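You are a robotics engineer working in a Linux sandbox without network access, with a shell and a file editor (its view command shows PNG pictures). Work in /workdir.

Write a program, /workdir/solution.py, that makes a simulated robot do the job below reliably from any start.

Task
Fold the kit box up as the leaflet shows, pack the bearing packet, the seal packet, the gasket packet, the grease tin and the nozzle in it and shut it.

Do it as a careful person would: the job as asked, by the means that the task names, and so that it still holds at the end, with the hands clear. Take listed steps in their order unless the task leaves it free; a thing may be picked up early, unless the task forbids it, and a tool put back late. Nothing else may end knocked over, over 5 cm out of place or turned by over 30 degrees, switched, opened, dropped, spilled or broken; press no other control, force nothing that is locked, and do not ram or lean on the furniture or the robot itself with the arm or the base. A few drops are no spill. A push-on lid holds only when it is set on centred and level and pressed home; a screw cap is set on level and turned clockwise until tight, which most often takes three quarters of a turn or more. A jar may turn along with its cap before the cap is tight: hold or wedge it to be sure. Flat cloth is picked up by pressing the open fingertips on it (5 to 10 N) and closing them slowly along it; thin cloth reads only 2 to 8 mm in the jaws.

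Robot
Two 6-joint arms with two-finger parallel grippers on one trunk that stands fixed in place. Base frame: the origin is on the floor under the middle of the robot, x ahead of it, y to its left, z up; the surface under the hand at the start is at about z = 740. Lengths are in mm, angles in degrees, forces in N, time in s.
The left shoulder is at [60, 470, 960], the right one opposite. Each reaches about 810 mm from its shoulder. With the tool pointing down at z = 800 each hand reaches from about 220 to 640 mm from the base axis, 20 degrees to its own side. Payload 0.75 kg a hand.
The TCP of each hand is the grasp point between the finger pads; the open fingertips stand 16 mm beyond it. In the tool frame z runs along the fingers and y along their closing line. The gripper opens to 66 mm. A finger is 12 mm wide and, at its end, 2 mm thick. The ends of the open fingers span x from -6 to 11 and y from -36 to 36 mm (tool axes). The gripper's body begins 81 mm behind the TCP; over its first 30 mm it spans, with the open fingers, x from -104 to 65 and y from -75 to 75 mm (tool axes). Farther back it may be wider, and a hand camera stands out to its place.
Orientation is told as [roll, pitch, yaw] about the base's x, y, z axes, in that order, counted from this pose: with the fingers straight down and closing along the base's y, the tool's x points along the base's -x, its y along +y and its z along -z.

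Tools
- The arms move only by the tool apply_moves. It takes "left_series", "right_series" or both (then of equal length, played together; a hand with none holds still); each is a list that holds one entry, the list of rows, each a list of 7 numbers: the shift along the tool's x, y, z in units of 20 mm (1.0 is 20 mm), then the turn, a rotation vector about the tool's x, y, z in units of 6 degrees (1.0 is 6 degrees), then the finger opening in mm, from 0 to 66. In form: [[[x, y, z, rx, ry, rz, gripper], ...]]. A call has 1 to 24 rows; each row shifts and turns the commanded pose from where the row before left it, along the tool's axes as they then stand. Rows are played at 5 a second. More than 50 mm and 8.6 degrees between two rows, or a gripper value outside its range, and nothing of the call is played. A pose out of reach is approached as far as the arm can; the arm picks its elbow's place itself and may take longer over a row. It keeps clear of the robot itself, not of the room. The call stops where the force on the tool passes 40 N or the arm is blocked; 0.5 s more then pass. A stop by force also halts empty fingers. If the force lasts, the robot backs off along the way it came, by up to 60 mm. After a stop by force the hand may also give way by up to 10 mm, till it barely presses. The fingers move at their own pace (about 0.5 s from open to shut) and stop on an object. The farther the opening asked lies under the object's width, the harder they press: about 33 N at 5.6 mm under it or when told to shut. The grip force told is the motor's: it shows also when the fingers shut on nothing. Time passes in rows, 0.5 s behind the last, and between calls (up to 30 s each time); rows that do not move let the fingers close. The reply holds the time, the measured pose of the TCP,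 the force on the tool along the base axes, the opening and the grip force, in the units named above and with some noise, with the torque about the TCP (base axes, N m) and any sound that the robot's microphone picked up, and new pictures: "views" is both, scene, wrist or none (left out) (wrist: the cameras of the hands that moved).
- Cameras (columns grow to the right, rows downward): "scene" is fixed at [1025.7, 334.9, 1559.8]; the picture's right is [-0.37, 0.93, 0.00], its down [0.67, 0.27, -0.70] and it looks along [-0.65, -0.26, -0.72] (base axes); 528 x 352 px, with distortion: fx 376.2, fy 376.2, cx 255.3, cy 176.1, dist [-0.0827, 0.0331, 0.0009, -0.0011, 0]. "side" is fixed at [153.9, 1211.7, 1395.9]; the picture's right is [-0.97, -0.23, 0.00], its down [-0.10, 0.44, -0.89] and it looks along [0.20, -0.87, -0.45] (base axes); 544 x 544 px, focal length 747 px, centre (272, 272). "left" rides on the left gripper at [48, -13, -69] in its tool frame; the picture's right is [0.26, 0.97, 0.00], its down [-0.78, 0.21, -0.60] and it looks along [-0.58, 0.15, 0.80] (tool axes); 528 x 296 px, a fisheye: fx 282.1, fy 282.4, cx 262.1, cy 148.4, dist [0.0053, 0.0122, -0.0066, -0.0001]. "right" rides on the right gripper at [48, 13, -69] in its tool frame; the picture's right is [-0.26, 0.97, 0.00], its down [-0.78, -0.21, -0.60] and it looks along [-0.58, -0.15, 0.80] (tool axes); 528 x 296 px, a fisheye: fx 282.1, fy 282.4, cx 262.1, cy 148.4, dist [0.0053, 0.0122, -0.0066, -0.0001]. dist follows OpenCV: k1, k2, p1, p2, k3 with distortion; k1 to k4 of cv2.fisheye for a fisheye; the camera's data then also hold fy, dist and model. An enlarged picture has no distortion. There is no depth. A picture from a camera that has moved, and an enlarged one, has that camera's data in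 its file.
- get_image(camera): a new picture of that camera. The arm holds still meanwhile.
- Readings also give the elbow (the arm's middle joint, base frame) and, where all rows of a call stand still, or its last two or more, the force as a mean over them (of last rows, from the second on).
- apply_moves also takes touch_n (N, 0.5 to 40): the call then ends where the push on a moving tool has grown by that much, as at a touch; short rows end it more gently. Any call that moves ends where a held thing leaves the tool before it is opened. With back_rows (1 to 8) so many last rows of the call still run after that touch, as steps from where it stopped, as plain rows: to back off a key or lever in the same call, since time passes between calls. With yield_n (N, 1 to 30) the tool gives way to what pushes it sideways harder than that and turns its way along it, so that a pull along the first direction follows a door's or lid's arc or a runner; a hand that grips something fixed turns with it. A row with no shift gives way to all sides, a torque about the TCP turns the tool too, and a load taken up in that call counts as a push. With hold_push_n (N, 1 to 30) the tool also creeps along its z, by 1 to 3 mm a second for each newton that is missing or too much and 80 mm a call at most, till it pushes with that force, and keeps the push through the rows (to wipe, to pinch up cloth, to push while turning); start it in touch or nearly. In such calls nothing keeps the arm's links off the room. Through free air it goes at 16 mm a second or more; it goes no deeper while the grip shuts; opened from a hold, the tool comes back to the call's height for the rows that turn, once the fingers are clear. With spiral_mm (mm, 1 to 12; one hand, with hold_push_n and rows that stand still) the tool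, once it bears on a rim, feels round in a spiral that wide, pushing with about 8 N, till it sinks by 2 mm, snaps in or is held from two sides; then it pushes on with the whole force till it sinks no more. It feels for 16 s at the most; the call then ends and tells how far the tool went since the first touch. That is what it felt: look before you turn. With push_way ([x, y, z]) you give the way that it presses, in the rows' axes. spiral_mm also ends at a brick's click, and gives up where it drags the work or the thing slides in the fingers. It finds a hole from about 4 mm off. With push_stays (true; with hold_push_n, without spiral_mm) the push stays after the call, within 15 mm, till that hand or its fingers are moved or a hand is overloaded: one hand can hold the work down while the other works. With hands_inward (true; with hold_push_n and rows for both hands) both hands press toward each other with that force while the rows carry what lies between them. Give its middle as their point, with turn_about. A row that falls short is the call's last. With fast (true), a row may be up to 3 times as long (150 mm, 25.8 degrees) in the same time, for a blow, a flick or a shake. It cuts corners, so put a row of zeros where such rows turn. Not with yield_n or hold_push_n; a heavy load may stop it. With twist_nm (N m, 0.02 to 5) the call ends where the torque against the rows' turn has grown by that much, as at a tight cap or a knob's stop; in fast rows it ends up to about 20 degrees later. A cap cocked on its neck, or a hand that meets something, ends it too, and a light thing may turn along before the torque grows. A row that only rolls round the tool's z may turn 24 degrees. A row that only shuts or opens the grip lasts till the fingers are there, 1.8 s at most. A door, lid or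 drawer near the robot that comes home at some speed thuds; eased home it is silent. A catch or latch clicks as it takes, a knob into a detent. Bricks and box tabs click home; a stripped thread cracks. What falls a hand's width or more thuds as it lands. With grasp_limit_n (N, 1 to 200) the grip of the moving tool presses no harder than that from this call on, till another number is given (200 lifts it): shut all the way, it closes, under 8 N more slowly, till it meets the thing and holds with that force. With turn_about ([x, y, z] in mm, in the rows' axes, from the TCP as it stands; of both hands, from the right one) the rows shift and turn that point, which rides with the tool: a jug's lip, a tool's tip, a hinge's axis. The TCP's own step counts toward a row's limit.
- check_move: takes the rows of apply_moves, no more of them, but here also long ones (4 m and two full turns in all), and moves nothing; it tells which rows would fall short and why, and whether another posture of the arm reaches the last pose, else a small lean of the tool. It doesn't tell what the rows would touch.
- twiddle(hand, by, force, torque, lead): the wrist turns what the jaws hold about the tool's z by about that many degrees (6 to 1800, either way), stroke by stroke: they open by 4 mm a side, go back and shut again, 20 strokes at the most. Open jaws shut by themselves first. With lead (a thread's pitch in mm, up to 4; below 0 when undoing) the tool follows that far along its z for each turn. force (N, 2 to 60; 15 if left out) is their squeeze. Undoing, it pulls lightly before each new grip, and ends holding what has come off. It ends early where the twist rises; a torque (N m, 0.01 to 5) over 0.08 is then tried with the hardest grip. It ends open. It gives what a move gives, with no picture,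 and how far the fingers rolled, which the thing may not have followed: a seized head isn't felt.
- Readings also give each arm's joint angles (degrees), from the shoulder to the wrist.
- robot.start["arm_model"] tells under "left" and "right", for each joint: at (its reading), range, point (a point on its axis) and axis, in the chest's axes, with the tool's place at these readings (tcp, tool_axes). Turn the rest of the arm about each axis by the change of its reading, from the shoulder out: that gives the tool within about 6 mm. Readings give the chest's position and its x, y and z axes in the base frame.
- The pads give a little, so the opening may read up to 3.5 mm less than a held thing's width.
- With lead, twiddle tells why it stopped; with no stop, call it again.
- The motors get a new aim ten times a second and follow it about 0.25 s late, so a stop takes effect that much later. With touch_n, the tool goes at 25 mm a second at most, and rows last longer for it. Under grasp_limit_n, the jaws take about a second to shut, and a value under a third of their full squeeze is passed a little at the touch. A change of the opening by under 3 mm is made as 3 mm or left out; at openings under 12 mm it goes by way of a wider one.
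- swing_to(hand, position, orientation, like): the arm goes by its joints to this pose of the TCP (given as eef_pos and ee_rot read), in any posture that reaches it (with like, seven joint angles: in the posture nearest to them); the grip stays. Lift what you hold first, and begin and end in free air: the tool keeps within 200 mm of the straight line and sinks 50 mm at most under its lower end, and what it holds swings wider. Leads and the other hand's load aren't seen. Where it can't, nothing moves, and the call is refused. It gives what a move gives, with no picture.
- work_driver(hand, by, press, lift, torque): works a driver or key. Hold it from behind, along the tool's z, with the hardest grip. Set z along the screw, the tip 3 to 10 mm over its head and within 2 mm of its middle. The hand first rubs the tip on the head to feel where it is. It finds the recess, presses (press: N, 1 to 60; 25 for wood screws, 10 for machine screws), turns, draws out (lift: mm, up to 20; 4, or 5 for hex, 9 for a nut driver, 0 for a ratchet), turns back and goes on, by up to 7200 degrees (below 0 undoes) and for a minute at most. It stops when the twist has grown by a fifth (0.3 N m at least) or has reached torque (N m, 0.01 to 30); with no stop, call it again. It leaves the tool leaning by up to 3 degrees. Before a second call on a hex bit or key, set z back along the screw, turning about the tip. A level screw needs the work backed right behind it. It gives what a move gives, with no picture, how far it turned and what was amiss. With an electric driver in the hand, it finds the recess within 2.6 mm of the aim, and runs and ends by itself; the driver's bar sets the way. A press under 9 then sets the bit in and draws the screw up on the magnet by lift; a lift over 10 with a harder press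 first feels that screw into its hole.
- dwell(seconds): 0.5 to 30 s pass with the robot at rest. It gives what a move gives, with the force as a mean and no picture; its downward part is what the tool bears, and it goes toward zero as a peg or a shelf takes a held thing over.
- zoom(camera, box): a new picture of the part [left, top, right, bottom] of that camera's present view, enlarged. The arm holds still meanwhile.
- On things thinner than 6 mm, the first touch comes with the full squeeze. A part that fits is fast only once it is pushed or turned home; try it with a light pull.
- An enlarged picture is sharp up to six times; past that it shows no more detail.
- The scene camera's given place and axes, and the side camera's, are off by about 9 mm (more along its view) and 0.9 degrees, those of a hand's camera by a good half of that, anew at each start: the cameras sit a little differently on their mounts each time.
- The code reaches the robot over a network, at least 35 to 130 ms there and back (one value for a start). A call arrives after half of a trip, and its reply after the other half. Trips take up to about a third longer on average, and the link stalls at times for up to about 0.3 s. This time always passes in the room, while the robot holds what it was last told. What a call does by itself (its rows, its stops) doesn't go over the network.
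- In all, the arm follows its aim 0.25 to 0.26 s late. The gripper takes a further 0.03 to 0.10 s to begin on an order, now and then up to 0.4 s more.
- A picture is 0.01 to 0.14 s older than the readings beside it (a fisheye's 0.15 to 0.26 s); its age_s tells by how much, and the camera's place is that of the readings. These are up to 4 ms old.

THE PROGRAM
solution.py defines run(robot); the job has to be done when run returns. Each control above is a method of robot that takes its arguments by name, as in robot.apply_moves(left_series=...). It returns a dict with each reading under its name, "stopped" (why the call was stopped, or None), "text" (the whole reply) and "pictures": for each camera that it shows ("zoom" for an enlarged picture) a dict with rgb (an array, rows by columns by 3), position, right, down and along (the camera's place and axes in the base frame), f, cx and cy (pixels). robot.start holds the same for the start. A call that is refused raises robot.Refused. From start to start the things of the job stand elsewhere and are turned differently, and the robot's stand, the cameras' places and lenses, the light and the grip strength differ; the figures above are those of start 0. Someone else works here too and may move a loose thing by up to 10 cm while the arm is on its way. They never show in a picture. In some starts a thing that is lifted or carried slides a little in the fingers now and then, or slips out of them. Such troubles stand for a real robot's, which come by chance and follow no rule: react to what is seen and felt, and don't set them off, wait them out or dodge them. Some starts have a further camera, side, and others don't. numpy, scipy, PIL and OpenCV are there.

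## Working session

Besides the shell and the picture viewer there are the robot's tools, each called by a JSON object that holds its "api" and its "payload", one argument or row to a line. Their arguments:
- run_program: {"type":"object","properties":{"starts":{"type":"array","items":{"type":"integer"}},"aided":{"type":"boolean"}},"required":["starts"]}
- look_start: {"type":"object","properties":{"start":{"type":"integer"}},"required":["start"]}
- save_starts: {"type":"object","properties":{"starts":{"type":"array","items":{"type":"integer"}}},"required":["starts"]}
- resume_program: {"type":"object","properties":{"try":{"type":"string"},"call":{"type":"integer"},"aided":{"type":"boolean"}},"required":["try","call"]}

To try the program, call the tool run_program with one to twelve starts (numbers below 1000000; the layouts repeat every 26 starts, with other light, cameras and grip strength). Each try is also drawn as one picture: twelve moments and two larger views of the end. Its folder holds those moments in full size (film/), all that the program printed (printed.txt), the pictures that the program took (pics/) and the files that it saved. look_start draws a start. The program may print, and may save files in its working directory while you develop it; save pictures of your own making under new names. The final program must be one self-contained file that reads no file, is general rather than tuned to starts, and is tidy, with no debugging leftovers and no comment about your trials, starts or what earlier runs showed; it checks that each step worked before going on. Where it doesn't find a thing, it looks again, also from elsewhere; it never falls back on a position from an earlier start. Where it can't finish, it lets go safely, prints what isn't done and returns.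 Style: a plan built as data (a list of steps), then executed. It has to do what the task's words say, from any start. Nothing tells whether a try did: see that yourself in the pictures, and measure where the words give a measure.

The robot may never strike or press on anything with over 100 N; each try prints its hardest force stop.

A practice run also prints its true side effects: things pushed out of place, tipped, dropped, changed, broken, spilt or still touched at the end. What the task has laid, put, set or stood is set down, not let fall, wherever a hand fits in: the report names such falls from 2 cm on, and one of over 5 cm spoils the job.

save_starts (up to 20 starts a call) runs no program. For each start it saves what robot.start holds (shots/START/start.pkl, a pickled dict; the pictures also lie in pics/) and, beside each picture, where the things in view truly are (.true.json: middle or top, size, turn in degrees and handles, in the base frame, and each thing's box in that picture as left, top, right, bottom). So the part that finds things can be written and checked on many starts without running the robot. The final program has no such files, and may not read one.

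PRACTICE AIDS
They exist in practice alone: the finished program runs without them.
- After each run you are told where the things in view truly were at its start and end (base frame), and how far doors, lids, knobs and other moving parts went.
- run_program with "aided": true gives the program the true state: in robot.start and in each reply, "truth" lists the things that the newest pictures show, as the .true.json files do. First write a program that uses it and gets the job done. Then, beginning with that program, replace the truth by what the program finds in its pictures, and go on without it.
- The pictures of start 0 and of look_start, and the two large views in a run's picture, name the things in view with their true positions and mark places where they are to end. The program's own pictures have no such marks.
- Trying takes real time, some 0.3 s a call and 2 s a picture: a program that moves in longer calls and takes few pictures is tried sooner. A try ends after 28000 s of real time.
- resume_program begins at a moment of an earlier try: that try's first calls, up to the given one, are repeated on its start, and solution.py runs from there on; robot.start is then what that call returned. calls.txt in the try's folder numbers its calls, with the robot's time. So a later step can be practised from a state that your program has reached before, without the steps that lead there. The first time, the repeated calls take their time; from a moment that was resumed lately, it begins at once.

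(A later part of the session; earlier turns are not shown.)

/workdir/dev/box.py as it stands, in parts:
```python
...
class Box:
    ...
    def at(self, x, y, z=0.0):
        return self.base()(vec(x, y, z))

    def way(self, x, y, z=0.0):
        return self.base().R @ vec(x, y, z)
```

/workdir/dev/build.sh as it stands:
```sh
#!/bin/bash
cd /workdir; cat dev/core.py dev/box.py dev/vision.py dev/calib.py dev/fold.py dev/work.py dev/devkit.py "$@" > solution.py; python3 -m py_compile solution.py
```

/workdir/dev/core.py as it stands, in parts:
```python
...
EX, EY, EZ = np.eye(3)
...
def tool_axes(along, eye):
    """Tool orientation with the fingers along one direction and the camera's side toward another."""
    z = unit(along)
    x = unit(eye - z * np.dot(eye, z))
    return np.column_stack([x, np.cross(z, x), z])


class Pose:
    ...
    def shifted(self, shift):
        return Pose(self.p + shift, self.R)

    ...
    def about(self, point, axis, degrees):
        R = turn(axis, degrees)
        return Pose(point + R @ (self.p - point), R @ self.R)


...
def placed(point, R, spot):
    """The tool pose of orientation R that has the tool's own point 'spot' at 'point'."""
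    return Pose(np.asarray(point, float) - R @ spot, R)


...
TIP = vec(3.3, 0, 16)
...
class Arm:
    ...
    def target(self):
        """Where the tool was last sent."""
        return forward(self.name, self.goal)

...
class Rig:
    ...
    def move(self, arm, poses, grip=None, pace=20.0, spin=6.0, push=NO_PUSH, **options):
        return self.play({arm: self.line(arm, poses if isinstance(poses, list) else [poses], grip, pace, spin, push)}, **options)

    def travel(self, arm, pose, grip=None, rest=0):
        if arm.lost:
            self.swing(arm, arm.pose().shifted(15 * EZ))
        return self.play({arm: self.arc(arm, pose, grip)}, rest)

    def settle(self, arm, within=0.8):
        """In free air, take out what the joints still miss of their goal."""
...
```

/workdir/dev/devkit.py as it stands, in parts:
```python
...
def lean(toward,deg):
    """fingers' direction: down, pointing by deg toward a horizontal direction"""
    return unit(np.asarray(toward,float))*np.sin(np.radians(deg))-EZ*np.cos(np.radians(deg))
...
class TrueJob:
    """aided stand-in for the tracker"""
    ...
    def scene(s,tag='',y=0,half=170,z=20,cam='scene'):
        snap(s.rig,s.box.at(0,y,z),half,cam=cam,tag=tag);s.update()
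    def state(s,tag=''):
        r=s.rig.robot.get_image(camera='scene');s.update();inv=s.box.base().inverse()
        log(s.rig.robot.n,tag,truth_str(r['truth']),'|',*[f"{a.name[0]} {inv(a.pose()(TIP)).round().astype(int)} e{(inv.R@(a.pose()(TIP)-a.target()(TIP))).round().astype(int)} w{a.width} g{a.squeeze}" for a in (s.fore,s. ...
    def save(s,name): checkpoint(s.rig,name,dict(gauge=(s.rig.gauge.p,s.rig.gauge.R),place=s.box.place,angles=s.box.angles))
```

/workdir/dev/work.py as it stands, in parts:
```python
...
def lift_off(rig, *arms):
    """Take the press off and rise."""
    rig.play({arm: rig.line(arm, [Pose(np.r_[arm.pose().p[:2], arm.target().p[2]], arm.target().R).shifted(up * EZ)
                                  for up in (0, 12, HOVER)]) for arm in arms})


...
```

View /workdir/tmp/m.png

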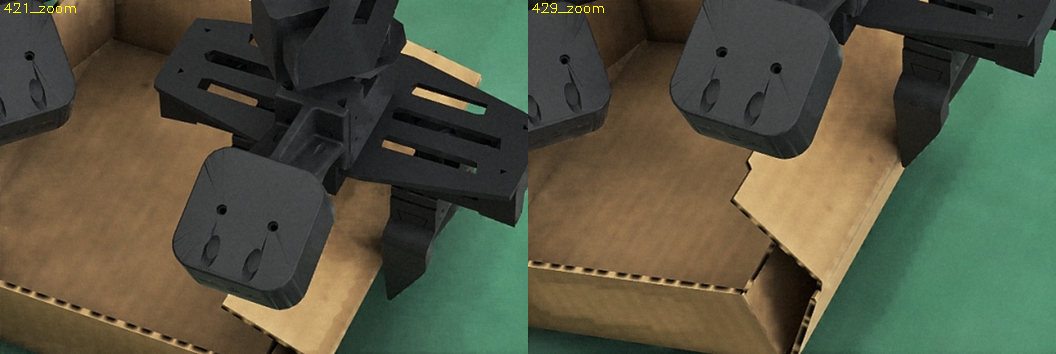

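```bash
cd /workdir && cat > tmp/e.py <<'E'
def experiment(rig):
    job=TrueJob(rig,'043_start0/ck_over.pkl');F,A=job.fore,job.aft;box=job.box
    ax=tool_axes(-EZ,box.way(-1,0))
    P=lambda w,z:placed(box.at(0,83-w/2,z),ax,TIP)
    for w,z in((22,22),(16,20),(11,19),(9,18)):
        rig.move(F,P(w,z),max(w-7,0),pace=2,rest=2,grasp_limit_n=200,push=-6*EZ);job.state(f'w{w}')
    job.save('squeezed')
    rig.move(F,P(12,18),13,rest=2);job.state('eased')
    rig.move(F,P(18,22),18,rest=2);job.state('open')
    rig.move(F,P(26,30),26,rest=2);job.state('open')
E
dev/build.sh tmp/e.py
```

```text
(no output)
```

{"api": "resume_program", "payload": {
  "try": "043_start0",
  "call": 355,
  "aided": true
}}

```text
start 0: the program ran to its end; ended at 711 s after 15 calls; force stops 0; side effects: kit box front is still touched; kit box inner is still touched; kit box back is still touched; picture: runs/045_start0/film.png
truly, at the start (base frame, mm): kit box middle [395.0, 81.0, 741.0], turned -178.0 degrees; bearing packet middle [542.0, 337.0, 754.0], turned 144.0 degrees; kit box inside top [395.0, 80.0, 743.0], turned -178.0 degrees; seal packet middle [380.0, 363.0, 753.0], turned 2.0 degrees; gasket packet middle [480.0, 474.0, 749.0], turned 61.0 degrees; grease tin middle [295.0, -305.0, 751.0], turned -36.0 degrees; nozzle middle [463.0, -413.0, 755.0], turned -95.0 degrees; kit box back wall middle [398.0, -24.0, 741.0], turned to -0.0 degrees (shut 90.0, open 0.0); kit box right back ear middle [288.0, -26.0, 741.0], turned to 0.0 degrees (shut 90.0, open 0.0); kit box lid middle [401.0, -124.0, 741.0], turned to 0.0 degrees (shut 90.0, open 0.0); kit box right lid wing middle [301.0, -130.0, 741.0], turned to 0.0 degrees (shut 90.0, open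 0.0); kit box inner wall middle [391.0, 240.0, 741.0], turned to 0.0 degrees (shut 90.0, open 0.0); kit box right side middle [285.0, 78.0, 741.0], turned to 0.0 degrees (shut 90.0, open 0.0); kit box wall top middle [392.0, 213.0, 741.0], turned to -0.0 degrees (shut 90.0, open 0.0); kit box left back ear middle [508.0, -20.0, 741.0], turned to 0.0 degrees (shut 90.0, open 0.0); kit box front wall middle [392.0, 187.0, 741.0], turned to -0.0 degrees (shut 90.0, open 0.0)
truly, at the end (base frame, mm): kit box middle [407.0, -10.0, 744.0], turned 179.0 degrees; bearing packet middle [542.0, 337.0, 754.0], turned 144.0 degrees; kit box inside top [407.0, -12.0, 746.0], turned 179.0 degrees; seal packet middle [380.0, 363.0, 753.0], turned 2.0 degrees; gasket packet middle [480.0, 474.0, 749.0], turned 61.0 degrees; grease tin middle [295.0, -305.0, 751.0], turned -36.0 degrees; nozzle middle [463.0, -413.0, 755.0], turned -95.0 degrees; kit box inner wall middle [407.0, 55.0, 779.0], turned to 106.4 degrees (shut 90.0, open 0.0); kit box wall top middle [407.0, 68.0, 796.0], turned to 43.6 degrees (shut 90.0, open 0.0); kit box back wall middle [406.0, -116.0, 741.0], turned to 1.8 degrees (shut 90.0, open 0.0); kit box front wall middle [407.0, 71.0, 770.0], turned to 88.3 degrees (shut 90.0, open 0.0); kit box right back ear middle [344.0, -95.0, 766.0], turned to 77.3 degrees (shut 90.0, open 0.0); kit box right front ear middle [349.0, 68.0, 772.0], turned to 89.4 degrees (shut 90.0, open 0.0); kit box left back ear middle [468.0, -96.0, 766.0], turned to 76.3 degrees (shut 90.0, open 0.0); kit box lid middle [405.0, -216.0, 742.0], turned to 0.1 degrees (shut 90.0, open 0.0); kit box left side middle [494.0, -12.0, 768.0], turned to 87.0 degrees (shut 90.0, open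 0.0)
truly, parts that move: kit box back wall turns from 90 (shut) to 0 (open) degrees: -0 at the start, -0 to 1.8 on the way, 1.8 at the end; kit box right back ear turns from 90 (shut) to 0 (open) degrees: 0 at the start, 0 to 77.3 on the way, 77.3 at the end; kit box lid turns from 90 (shut) to 0 (open) degrees: 0 at the start, 0 to 0.1 on the way, 0.1 at the end; kit box right lid wing turns from 90 (shut) to 0 (open) degrees: 0 at the start, 0 to 0 on the way, 0 at the end; kit box inner wall turns from 90 (shut) to 0 (open) degrees: 0 at the start, 0 to 123.8 on the way, 106.4 at the end; kit box right side turns from 90 (shut) to 0 (open) degrees: 0 at the start, 0 to 0 on the way, 0 at the end; kit box wall top turns from 90 (shut) to 0 (open) degrees: -0 at the start, -0 to 58.8 on the way, 43.6 at the end; kit box left back ear turns from 90 (shut) to 0 (open) degrees: 0 at the start, 0 to 76.3 on the way, 76.3 at the end
```

```bash
cd /workdir; d=$(ls -d runs/*|tail -1); cat $d/log.txt | grep -v 'snap'|sed 's/ r \[.*//; s/[LR]BE=[0-9]* //g'
```

```text
357 w22 box[407, -10, 741] y-1 t0 FW=90 IW=124 LS=87 RFE=90 WT=37 | l [-1 74 25] e[1 2 3] w16.6 g10.9
359 w16 box[407, -10, 741] y-1 t0 FW=91 IW=122 LS=88 RFE=90 WT=54 | l [ 0 76 21] e[0 1 1] w10.6 g10.4
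361 w11 box[407, -10, 741] y-1 t0 FW=91 IW=121 LS=88 RFE=90 WT=59 | l [ 0 77 18] e[ 0  0 -1] w8.3 g20.4
363 w9 box[407, -10, 741] y-1 t0 FW=91 IW=121 LS=88 RFE=90 WT=59 | l [ 0 77 18] e[ 0 -1  0] w8.0 g33.0
CHECKPOINT squeezed call 364
366 eased box[407, -10, 741] y-1 t0 FW=90 IW=119 LS=88 RFE=90 WT=52 | l [ 0 76 17] e[ 0 -1 -1] w13.4 g2.8
368 open box[407, -10, 742] y-1 t0 FW=90 IW=115 LS=88 RFE=90 WT=47 | l [ 1 73 20] e[ 1 -1 -2] w18.2 g2.0
370 open box[407, -10, 744] y-1 t2 BW=2 FW=88 IW=106 LS=87 RFE=89 WT=44 | l [ 0 70 27] e[ 0  0 -3] w25.3 g1.9
```

```bash
cd /workdir; cat > tmp/e.py <<'E'
def experiment(rig):
    job=TrueJob(rig,'045_start0/ck_squeezed.pkl');F,A=job.fore,job.aft;box=job.box
    ax=tool_axes(-EZ,box.way(-1,0))
    P=lambda w,z,r=0:placed(box.at(0,82-w/2,z),ax,TIP).about(box.at(0,77,z),box.way(1,0),r)
    for G,push,z in((200,14,17),(200,24,16),(24,24,15),(16,24,14)):
        rig.move(F,P(9,z),0,rest=2,grasp_limit_n=G,push=-push*EZ);job.state(f'G{G} P{push} F{F.force}')
    rig.move(F,[P(9,13,r) for r in(5,-5,5,-5,5,0)],0,rest=2,grasp_limit_n=200,push=-24*EZ);job.state(f'wiggle F{F.force}')
    rig.move(F,P(12,13),13,rest=2);job.state('eased')
    rig.move(F,P(26,20),26,rest=2);job.state('open')
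    job.save('x')
E
dev/build.sh tmp/e.py
```

```text
(no output)
```

{"api": "resume_program", "payload": {
  "try": "045_start0",
  "call": 364,
  "aided": true
}}

```text
start 0: the program ran to its end; ended at 722 s after 15 calls; force stops 0; side effects: kit box front is still touched; kit box inner is still touched; kit box back is still touched; picture: runs/046_start0/film.png
truly, at the start (base frame, mm): kit box middle [395.0, 81.0, 741.0], turned -178.0 degrees; bearing packet middle [542.0, 337.0, 754.0], turned 144.0 degrees; kit box inside top [395.0, 80.0, 743.0], turned -178.0 degrees; seal packet middle [380.0, 363.0, 753.0], turned 2.0 degrees; gasket packet middle [480.0, 474.0, 749.0], turned 61.0 degrees; grease tin middle [295.0, -305.0, 751.0], turned -36.0 degrees; nozzle middle [463.0, -413.0, 755.0], turned -95.0 degrees; kit box back wall middle [398.0, -24.0, 741.0], turned to -0.0 degrees (shut 90.0, open 0.0); kit box right back ear middle [288.0, -26.0, 741.0], turned to 0.0 degrees (shut 90.0, open 0.0); kit box lid middle [401.0, -124.0, 741.0], turned to 0.0 degrees (shut 90.0, open 0.0); kit box right lid wing middle [301.0, -130.0, 741.0], turned to 0.0 degrees (shut 90.0, open 0.0); kit box inner wall middle [391.0, 240.0, 741.0], turned to 0.0 degrees (shut 90.0, open 0.0); kit box right side middle [285.0, 78.0, 741.0], turned to 0.0 degrees (shut 90.0, open 0.0); kit box wall top middle [392.0, 213.0, 741.0], turned to -0.0 degrees (shut 90.0, open 0.0); kit box left back ear middle [508.0, -20.0, 741.0], turned to 0.0 degrees (shut 90.0, open 0.0); kit box front wall middle [392.0, 187.0, 741.0], turned to -0.0 degrees (shut 90.0, open 0.0)
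truly, at the end (base frame, mm): kit box middle [407.0, -10.0, 745.0], turned 179.0 degrees; bearing packet middle [542.0, 337.0, 754.0], turned 144.0 degrees; kit box inside top [407.0, -12.0, 746.0], turned 179.0 degrees; seal packet middle [380.0, 363.0, 753.0], turned 2.0 degrees; gasket packet middle [480.0, 474.0, 749.0], turned 61.0 degrees; grease tin middle [295.0, -305.0, 751.0], turned -36.0 degrees; nozzle middle [463.0, -413.0, 755.0], turned -95.0 degrees; kit box inner wall middle [407.0, 56.0, 778.0], turned to 107.8 degrees (shut 90.0, open 0.0); kit box front wall middle [407.0, 71.0, 772.0], turned to 88.5 degrees (shut 90.0, open 0.0); kit box back wall middle [406.0, -116.0, 741.0], turned to 2.3 degrees (shut 90.0, open 0.0); kit box wall top middle [407.0, 68.0, 797.0], turned to 48.0 degrees (shut 90.0, open 0.0); kit box right front ear middle [349.0, 67.0, 773.0], turned to 89.5 degrees (shut 90.0, open 0.0); kit box right back ear middle [344.0, -95.0, 766.0], turned to 77.3 degrees (shut 90.0, open 0.0); kit box left back ear middle [468.0, -96.0, 766.0], turned to 76.3 degrees (shut 90.0, open 0.0); kit box lid middle [405.0, -216.0, 742.0], turned to 0.1 degrees (shut 90.0, open 0.0); kit box left side middle [494.0, -12.0, 768.0], turned to 87.7 degrees (shut 90.0, open 0.0)
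truly, parts that move: kit box back wall turns from 90 (shut) to 0 (open) degrees: -0 at the start, -0 to 2.3 on the way, 2.3 at the end; kit box right back ear turns from 90 (shut) to 0 (open) degrees: 0 at the start, 0 to 77.3 on the way, 77.3 at the end; kit box lid turns from 90 (shut) to 0 (open) degrees: 0 at the start, 0 to 0.1 on the way, 0.1 at the end; kit box right lid wing turns from 90 (shut) to 0 (open) degrees: 0 at the start, 0 to 0 on the way, 0 at the end; kit box inner wall turns from 90 (shut) to 0 (open) degrees: 0 at the start, 0 to 123.8 on the way, 107.8 at the end; kit box right side turns from 90 (shut) to 0 (open) degrees: 0 at the start, 0 to 0 on the way, 0 at the end; kit box wall top turns from 90 (shut) to 0 (open) degrees: -0 at the start, -0 to 61.6 on the way, 48 at the end; kit box left back ear turns from 90 (shut) to 0 (open) degrees: 0 at the start, 0 to 76.3 on the way, 76.3 at the end
```

```bash
cd /workdir; d=$(ls -d runs/*|tail -1); cat $d/log.txt | grep -v 'snap'|sed 's/ r \[.*//; s/[LR]BE=[0-9]* //g'
```

```text
366 G200 P14 F[-6.3  5.5 19.4] box[407, -10, 741] y-1 t0 FW=90 IW=120 LS=88 RFE=90 WT=60 | l [ 0 78 17] e[0 0 0] w8.0 g32.9
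368 G200 P24 F[-4.9  4.3 31.5] box[407, -10, 741] y-1 t0 FW=90 IW=119 LS=88 RFE=90 WT=60 | l [-1 78 17] e[-1  0  1] w8.0 g33.1
370 G24 P24 F[ 0.2 -0.8 21.9] box[407, -10, 741] y-1 t0 FW=90 IW=119 LS=88 RFE=90 WT=60 | l [ 1 78 10] e[ 1  0 -5] w8.6 g18.5
372 G16 P24 F[-0.5 -0.1 19.3] box[407, -10, 741] y-1 t0 FW=90 IW=119 LS=88 RFE=90 WT=61 | l [ 1 78  6] e[ 1  0 -8] w8.6 g16.6
374 wiggle F[  9.  -12.3   8.2] box[407, -10, 741] y-1 t0 FW=90 IW=118 LS=88 RFE=90 WT=62 | l [ 1 77  4] e[ 1  0 -9] w8.0 g32.8
376 eased box[407, -10, 743] y-1 t1 FW=90 IW=119 LS=88 RFE=90 WT=55 | l [-1 76  7] e[-1  0 -6] w13.1 g2.0
378 open box[407, -10, 745] y-1 t2 BW=2 FW=88 IW=108 LS=88 RFE=90 WT=48 | l [ 0 69 16] e[ 0  0 -4] w26.2 g1.9
CHECKPOINT x call 379
```

```bash
cd /workdir; cat > tmp/e.py <<'E'
def experiment(rig):
    job=TrueJob(rig,'045_start0/ck_squeezed.pkl');F,A=job.fore,job.aft;box=job.box
    ax=tool_axes(-EZ,box.way(-1,0))
    P=lambda w,z,r=0,x=0:placed(box.at(x,82-w/2,z),ax,TIP)
    rig.move(F,P(12,18),12,rest=1,push=-3*EZ);rig.move(F,P(12,18,x=62),12,pace=6,rest=2,push=box.way(1,0,-3));rig.move(F,F.target(),0,rest=2,grasp_limit_n=14);job.state('slid')
    lift_off(rig,A)
    top=placed(box.at(-66,76,53),tool_axes(lean(box.way(1,0.35),28),box.way(0.35,-1)),TIP)
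    rig.travel(A,top.shifted(box.way(-20,-40,50)),0);rig.move(A,top.shifted(8*EZ),pace=10);rig.settle(A);job.state('over');job.scene(y=50,half=130)
    job.save('ready')
    for p in(4,12,20,27,33):
        rig.move(A,top,push=-p*EZ,pace=3,rest=2);job.state(f'P{p} F{A.force}')
        if 'click' in rig.heard: break
    rig.move(A,top.shifted(15*EZ),rest=1);job.state('off')
    rig.move(F,P(26,20,x=62),26,rest=2);job.state('open')
    job.save('x')
E
dev/build.sh tmp/e.py; python3 tmp/dry.py 045_start0 364 | tail -5
```

```text
DRY OK
```

```bash
cd /workdir; ls; ls dev tmp; cat tmp/e.py; cat tmp/over.py
```

```text
__pycache__
dev
pics
runs
shots
solution.py
start0
tmp
dev:
base0.py
base1.py
box.py
build.sh
calib.py
core.py
devkit.py
flat.py
fold.py
vision.py
work.py

tmp:
an.py
cal.py
dry.py
e.py
fing.py
fits.pkl
m.png
mont.py
ov.py
ov0.png
ov1.png
ov2.png
over.py
rect.png
rect.py
stiff.py
t.py
top.py
def experiment(rig):
    job=TrueJob(rig,'045_start0/ck_squeezed.pkl');F,A=job.fore,job.aft;box=job.box
    ax=tool_axes(-EZ,box.way(-1,0))
    P=lambda w,z,r=0,x=0:placed(box.at(x,82-w/2,z),ax,TIP)
    rig.move(F,P(12,18),12,rest=1,push=-3*EZ);rig.move(F,P(12,18,x=62),12,pace=6,rest=2,push=box.way(1,0,-3));rig.move(F,F.target(),0,rest=2,grasp_limit_n=14);job.state('slid')
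    lift_off(rig,A)
    top=placed(box.at(-66,76,53),tool_axes(lean(box.way(1,0.35),28),box.way(0.35,-1)),TIP)
    rig.travel(A,top.shifted(box.way(-20,-40,50)),0);rig.move(A,top.shifted(8*EZ),pace=10);rig.settle(A);job.state('over');job.scene(y=50,half=130)
    job.save('ready')
    for p in(4,12,20,27,33):
        rig.move(A,top,push=-p*EZ,pace=3,rest=2);job.state(f'P{p} F{A.force}')
        if 'click' in rig.heard: break
    rig.move(A,top.shifted(15*EZ),rest=1);job.state('off')
    rig.move(F,P(26,20,x=62),26,rest=2);job.state('open')
    job.save('x')
def over(job):
    rig,box,F=job.rig,job.box,job.fore
    ax=tool_axes(-EZ,box.way(-1,0))
    def pose(fw,wt,iw,w,r=32):
        tip=box.frames({'front wall':fw,'wall top':wt,'inner wall':iw})['inner wall'](vec(0,135.3+r,0))
        return placed(tip+box.way(0,w/2),ax,TIP),w
    a0=vec(*[box.angles[n] for n in('front wall','wall top','inner wall')],66)
    p,w=pose(*a0);rig.travel(F,p.shifted(box.way(0,25,45)),w);rig.move(F,p.shifted(box.way(0,25)))
    last=a0
    for a,push in(((84,6,72,66),(0,-1.2,-1)),((86,12,100,66),(0,0,-4)),((88,25,105,36),(0,0,-4)),((90,55,100,24),(0,0,-4))):
        st=[pose(*v) for v in np.linspace(last,a,9)[1:]];last=a
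        rig.move(F,[s[0] for s in st],[s[1] for s in st],push=box.way(*push),rest=1,grasp_limit_n=30);job.state(str(a));job.scene(y=50,half=110)
    job.save('over')
```

{"api": "resume_program", "payload": {
  "try": "045_start0",
  "call": 364,
  "aided": true
}}

```text
start 0: the program ran to its end; ended at 739 s after 28 calls; force stops 0; side effects: kit box front is still touched; kit box inner is still touched; picture: runs/047_start0/film.png
truly, at the start (base frame, mm): kit box middle [395.0, 81.0, 741.0], turned -178.0 degrees; bearing packet middle [542.0, 337.0, 754.0], turned 144.0 degrees; kit box inside top [395.0, 80.0, 743.0], turned -178.0 degrees; seal packet middle [380.0, 363.0, 753.0], turned 2.0 degrees; gasket packet middle [480.0, 474.0, 749.0], turned 61.0 degrees; grease tin middle [295.0, -305.0, 751.0], turned -36.0 degrees; nozzle middle [463.0, -413.0, 755.0], turned -95.0 degrees; kit box back wall middle [398.0, -24.0, 741.0], turned to -0.0 degrees (shut 90.0, open 0.0); kit box right back ear middle [288.0, -26.0, 741.0], turned to 0.0 degrees (shut 90.0, open 0.0); kit box lid middle [401.0, -124.0, 741.0], turned to 0.0 degrees (shut 90.0, open 0.0); kit box right lid wing middle [301.0, -130.0, 741.0], turned to 0.0 degrees (shut 90.0, open 0.0); kit box inner wall middle [391.0, 240.0, 741.0], turned to 0.0 degrees (shut 90.0, open 0.0); kit box right side middle [285.0, 78.0, 741.0], turned to 0.0 degrees (shut 90.0, open 0.0); kit box wall top middle [392.0, 213.0, 741.0], turned to -0.0 degrees (shut 90.0, open 0.0); kit box left back ear middle [508.0, -20.0, 741.0], turned to 0.0 degrees (shut 90.0, open 0.0); kit box front wall middle [392.0, 187.0, 741.0], turned to -0.0 degrees (shut 90.0, open 0.0)
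truly, at the end (base frame, mm): kit box middle [445.0, -14.0, 744.0], turned 177.0 degrees; bearing packet middle [542.0, 337.0, 754.0], turned 144.0 degrees; kit box inside top [445.0, -15.0, 745.0], turned 177.0 degrees; seal packet middle [380.0, 363.0, 753.0], turned 2.0 degrees; gasket packet middle [480.0, 474.0, 749.0], turned 61.0 degrees; grease tin middle [295.0, -305.0, 751.0], turned -36.0 degrees; nozzle middle [463.0, -413.0, 755.0], turned -95.0 degrees; kit box left front ear middle [507.0, 62.0, 770.0], turned to 89.5 degrees (shut 90.0, open 0.0); kit box inner wall middle [448.0, 53.0, 776.0], turned to 105.6 degrees (shut 90.0, open 0.0); kit box front wall middle [449.0, 68.0, 769.0], turned to 88.4 degrees (shut 90.0, open 0.0); kit box wall top middle [449.0, 66.0, 795.0], turned to 50.3 degrees (shut 90.0, open 0.0); kit box right front ear middle [390.0, 67.0, 770.0], turned to 89.5 degrees (shut 90.0, open 0.0); kit box left side middle [532.0, -18.0, 767.0], turned to 87.8 degrees (shut 90.0, open 0.0); kit box right side middle [358.0, -10.0, 767.0], turned to 87.8 degrees (shut 90.0, open 0.0); kit box left back ear middle [502.0, -101.0, 766.0], turned to 76.2 degrees (shut 90.0, open 0.0); kit box right back ear middle [379.0, -95.0, 766.0], turned to 77.2 degrees (shut 90.0, open 0.0)
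truly, parts that move: kit box back wall turns from 90 (shut) to 0 (open) degrees: -0 at the start, -0.1 to -0 on the way, -0.1 at the end; kit box right back ear turns from 90 (shut) to 0 (open) degrees: 0 at the start, 0 to 77.3 on the way, 77.2 at the end; kit box lid turns from 90 (shut) to 0 (open) degrees: 0 at the start, 0 to 0.1 on the way, 0 at the end; kit box right lid wing turns from 90 (shut) to 0 (open) degrees: 0 at the start, 0 to 0 on the way, 0 at the end; kit box inner wall turns from 90 (shut) to 0 (open) degrees: 0 at the start, 0 to 121.1 on the way, 105.6 at the end; kit box right side turns from 90 (shut) to 0 (open) degrees: 0 at the start, 0 to 88.2 on the way, 87.8 at the end; kit box wall top turns from 90 (shut) to 0 (open) degrees: -0 at the start, -0 to 66 on the way, 50.3 at the end; kit box left back ear turns from 90 (shut) to 0 (open) degrees: 0 at the start, 0 to 76.3 on the way, 76.2 at the end
```

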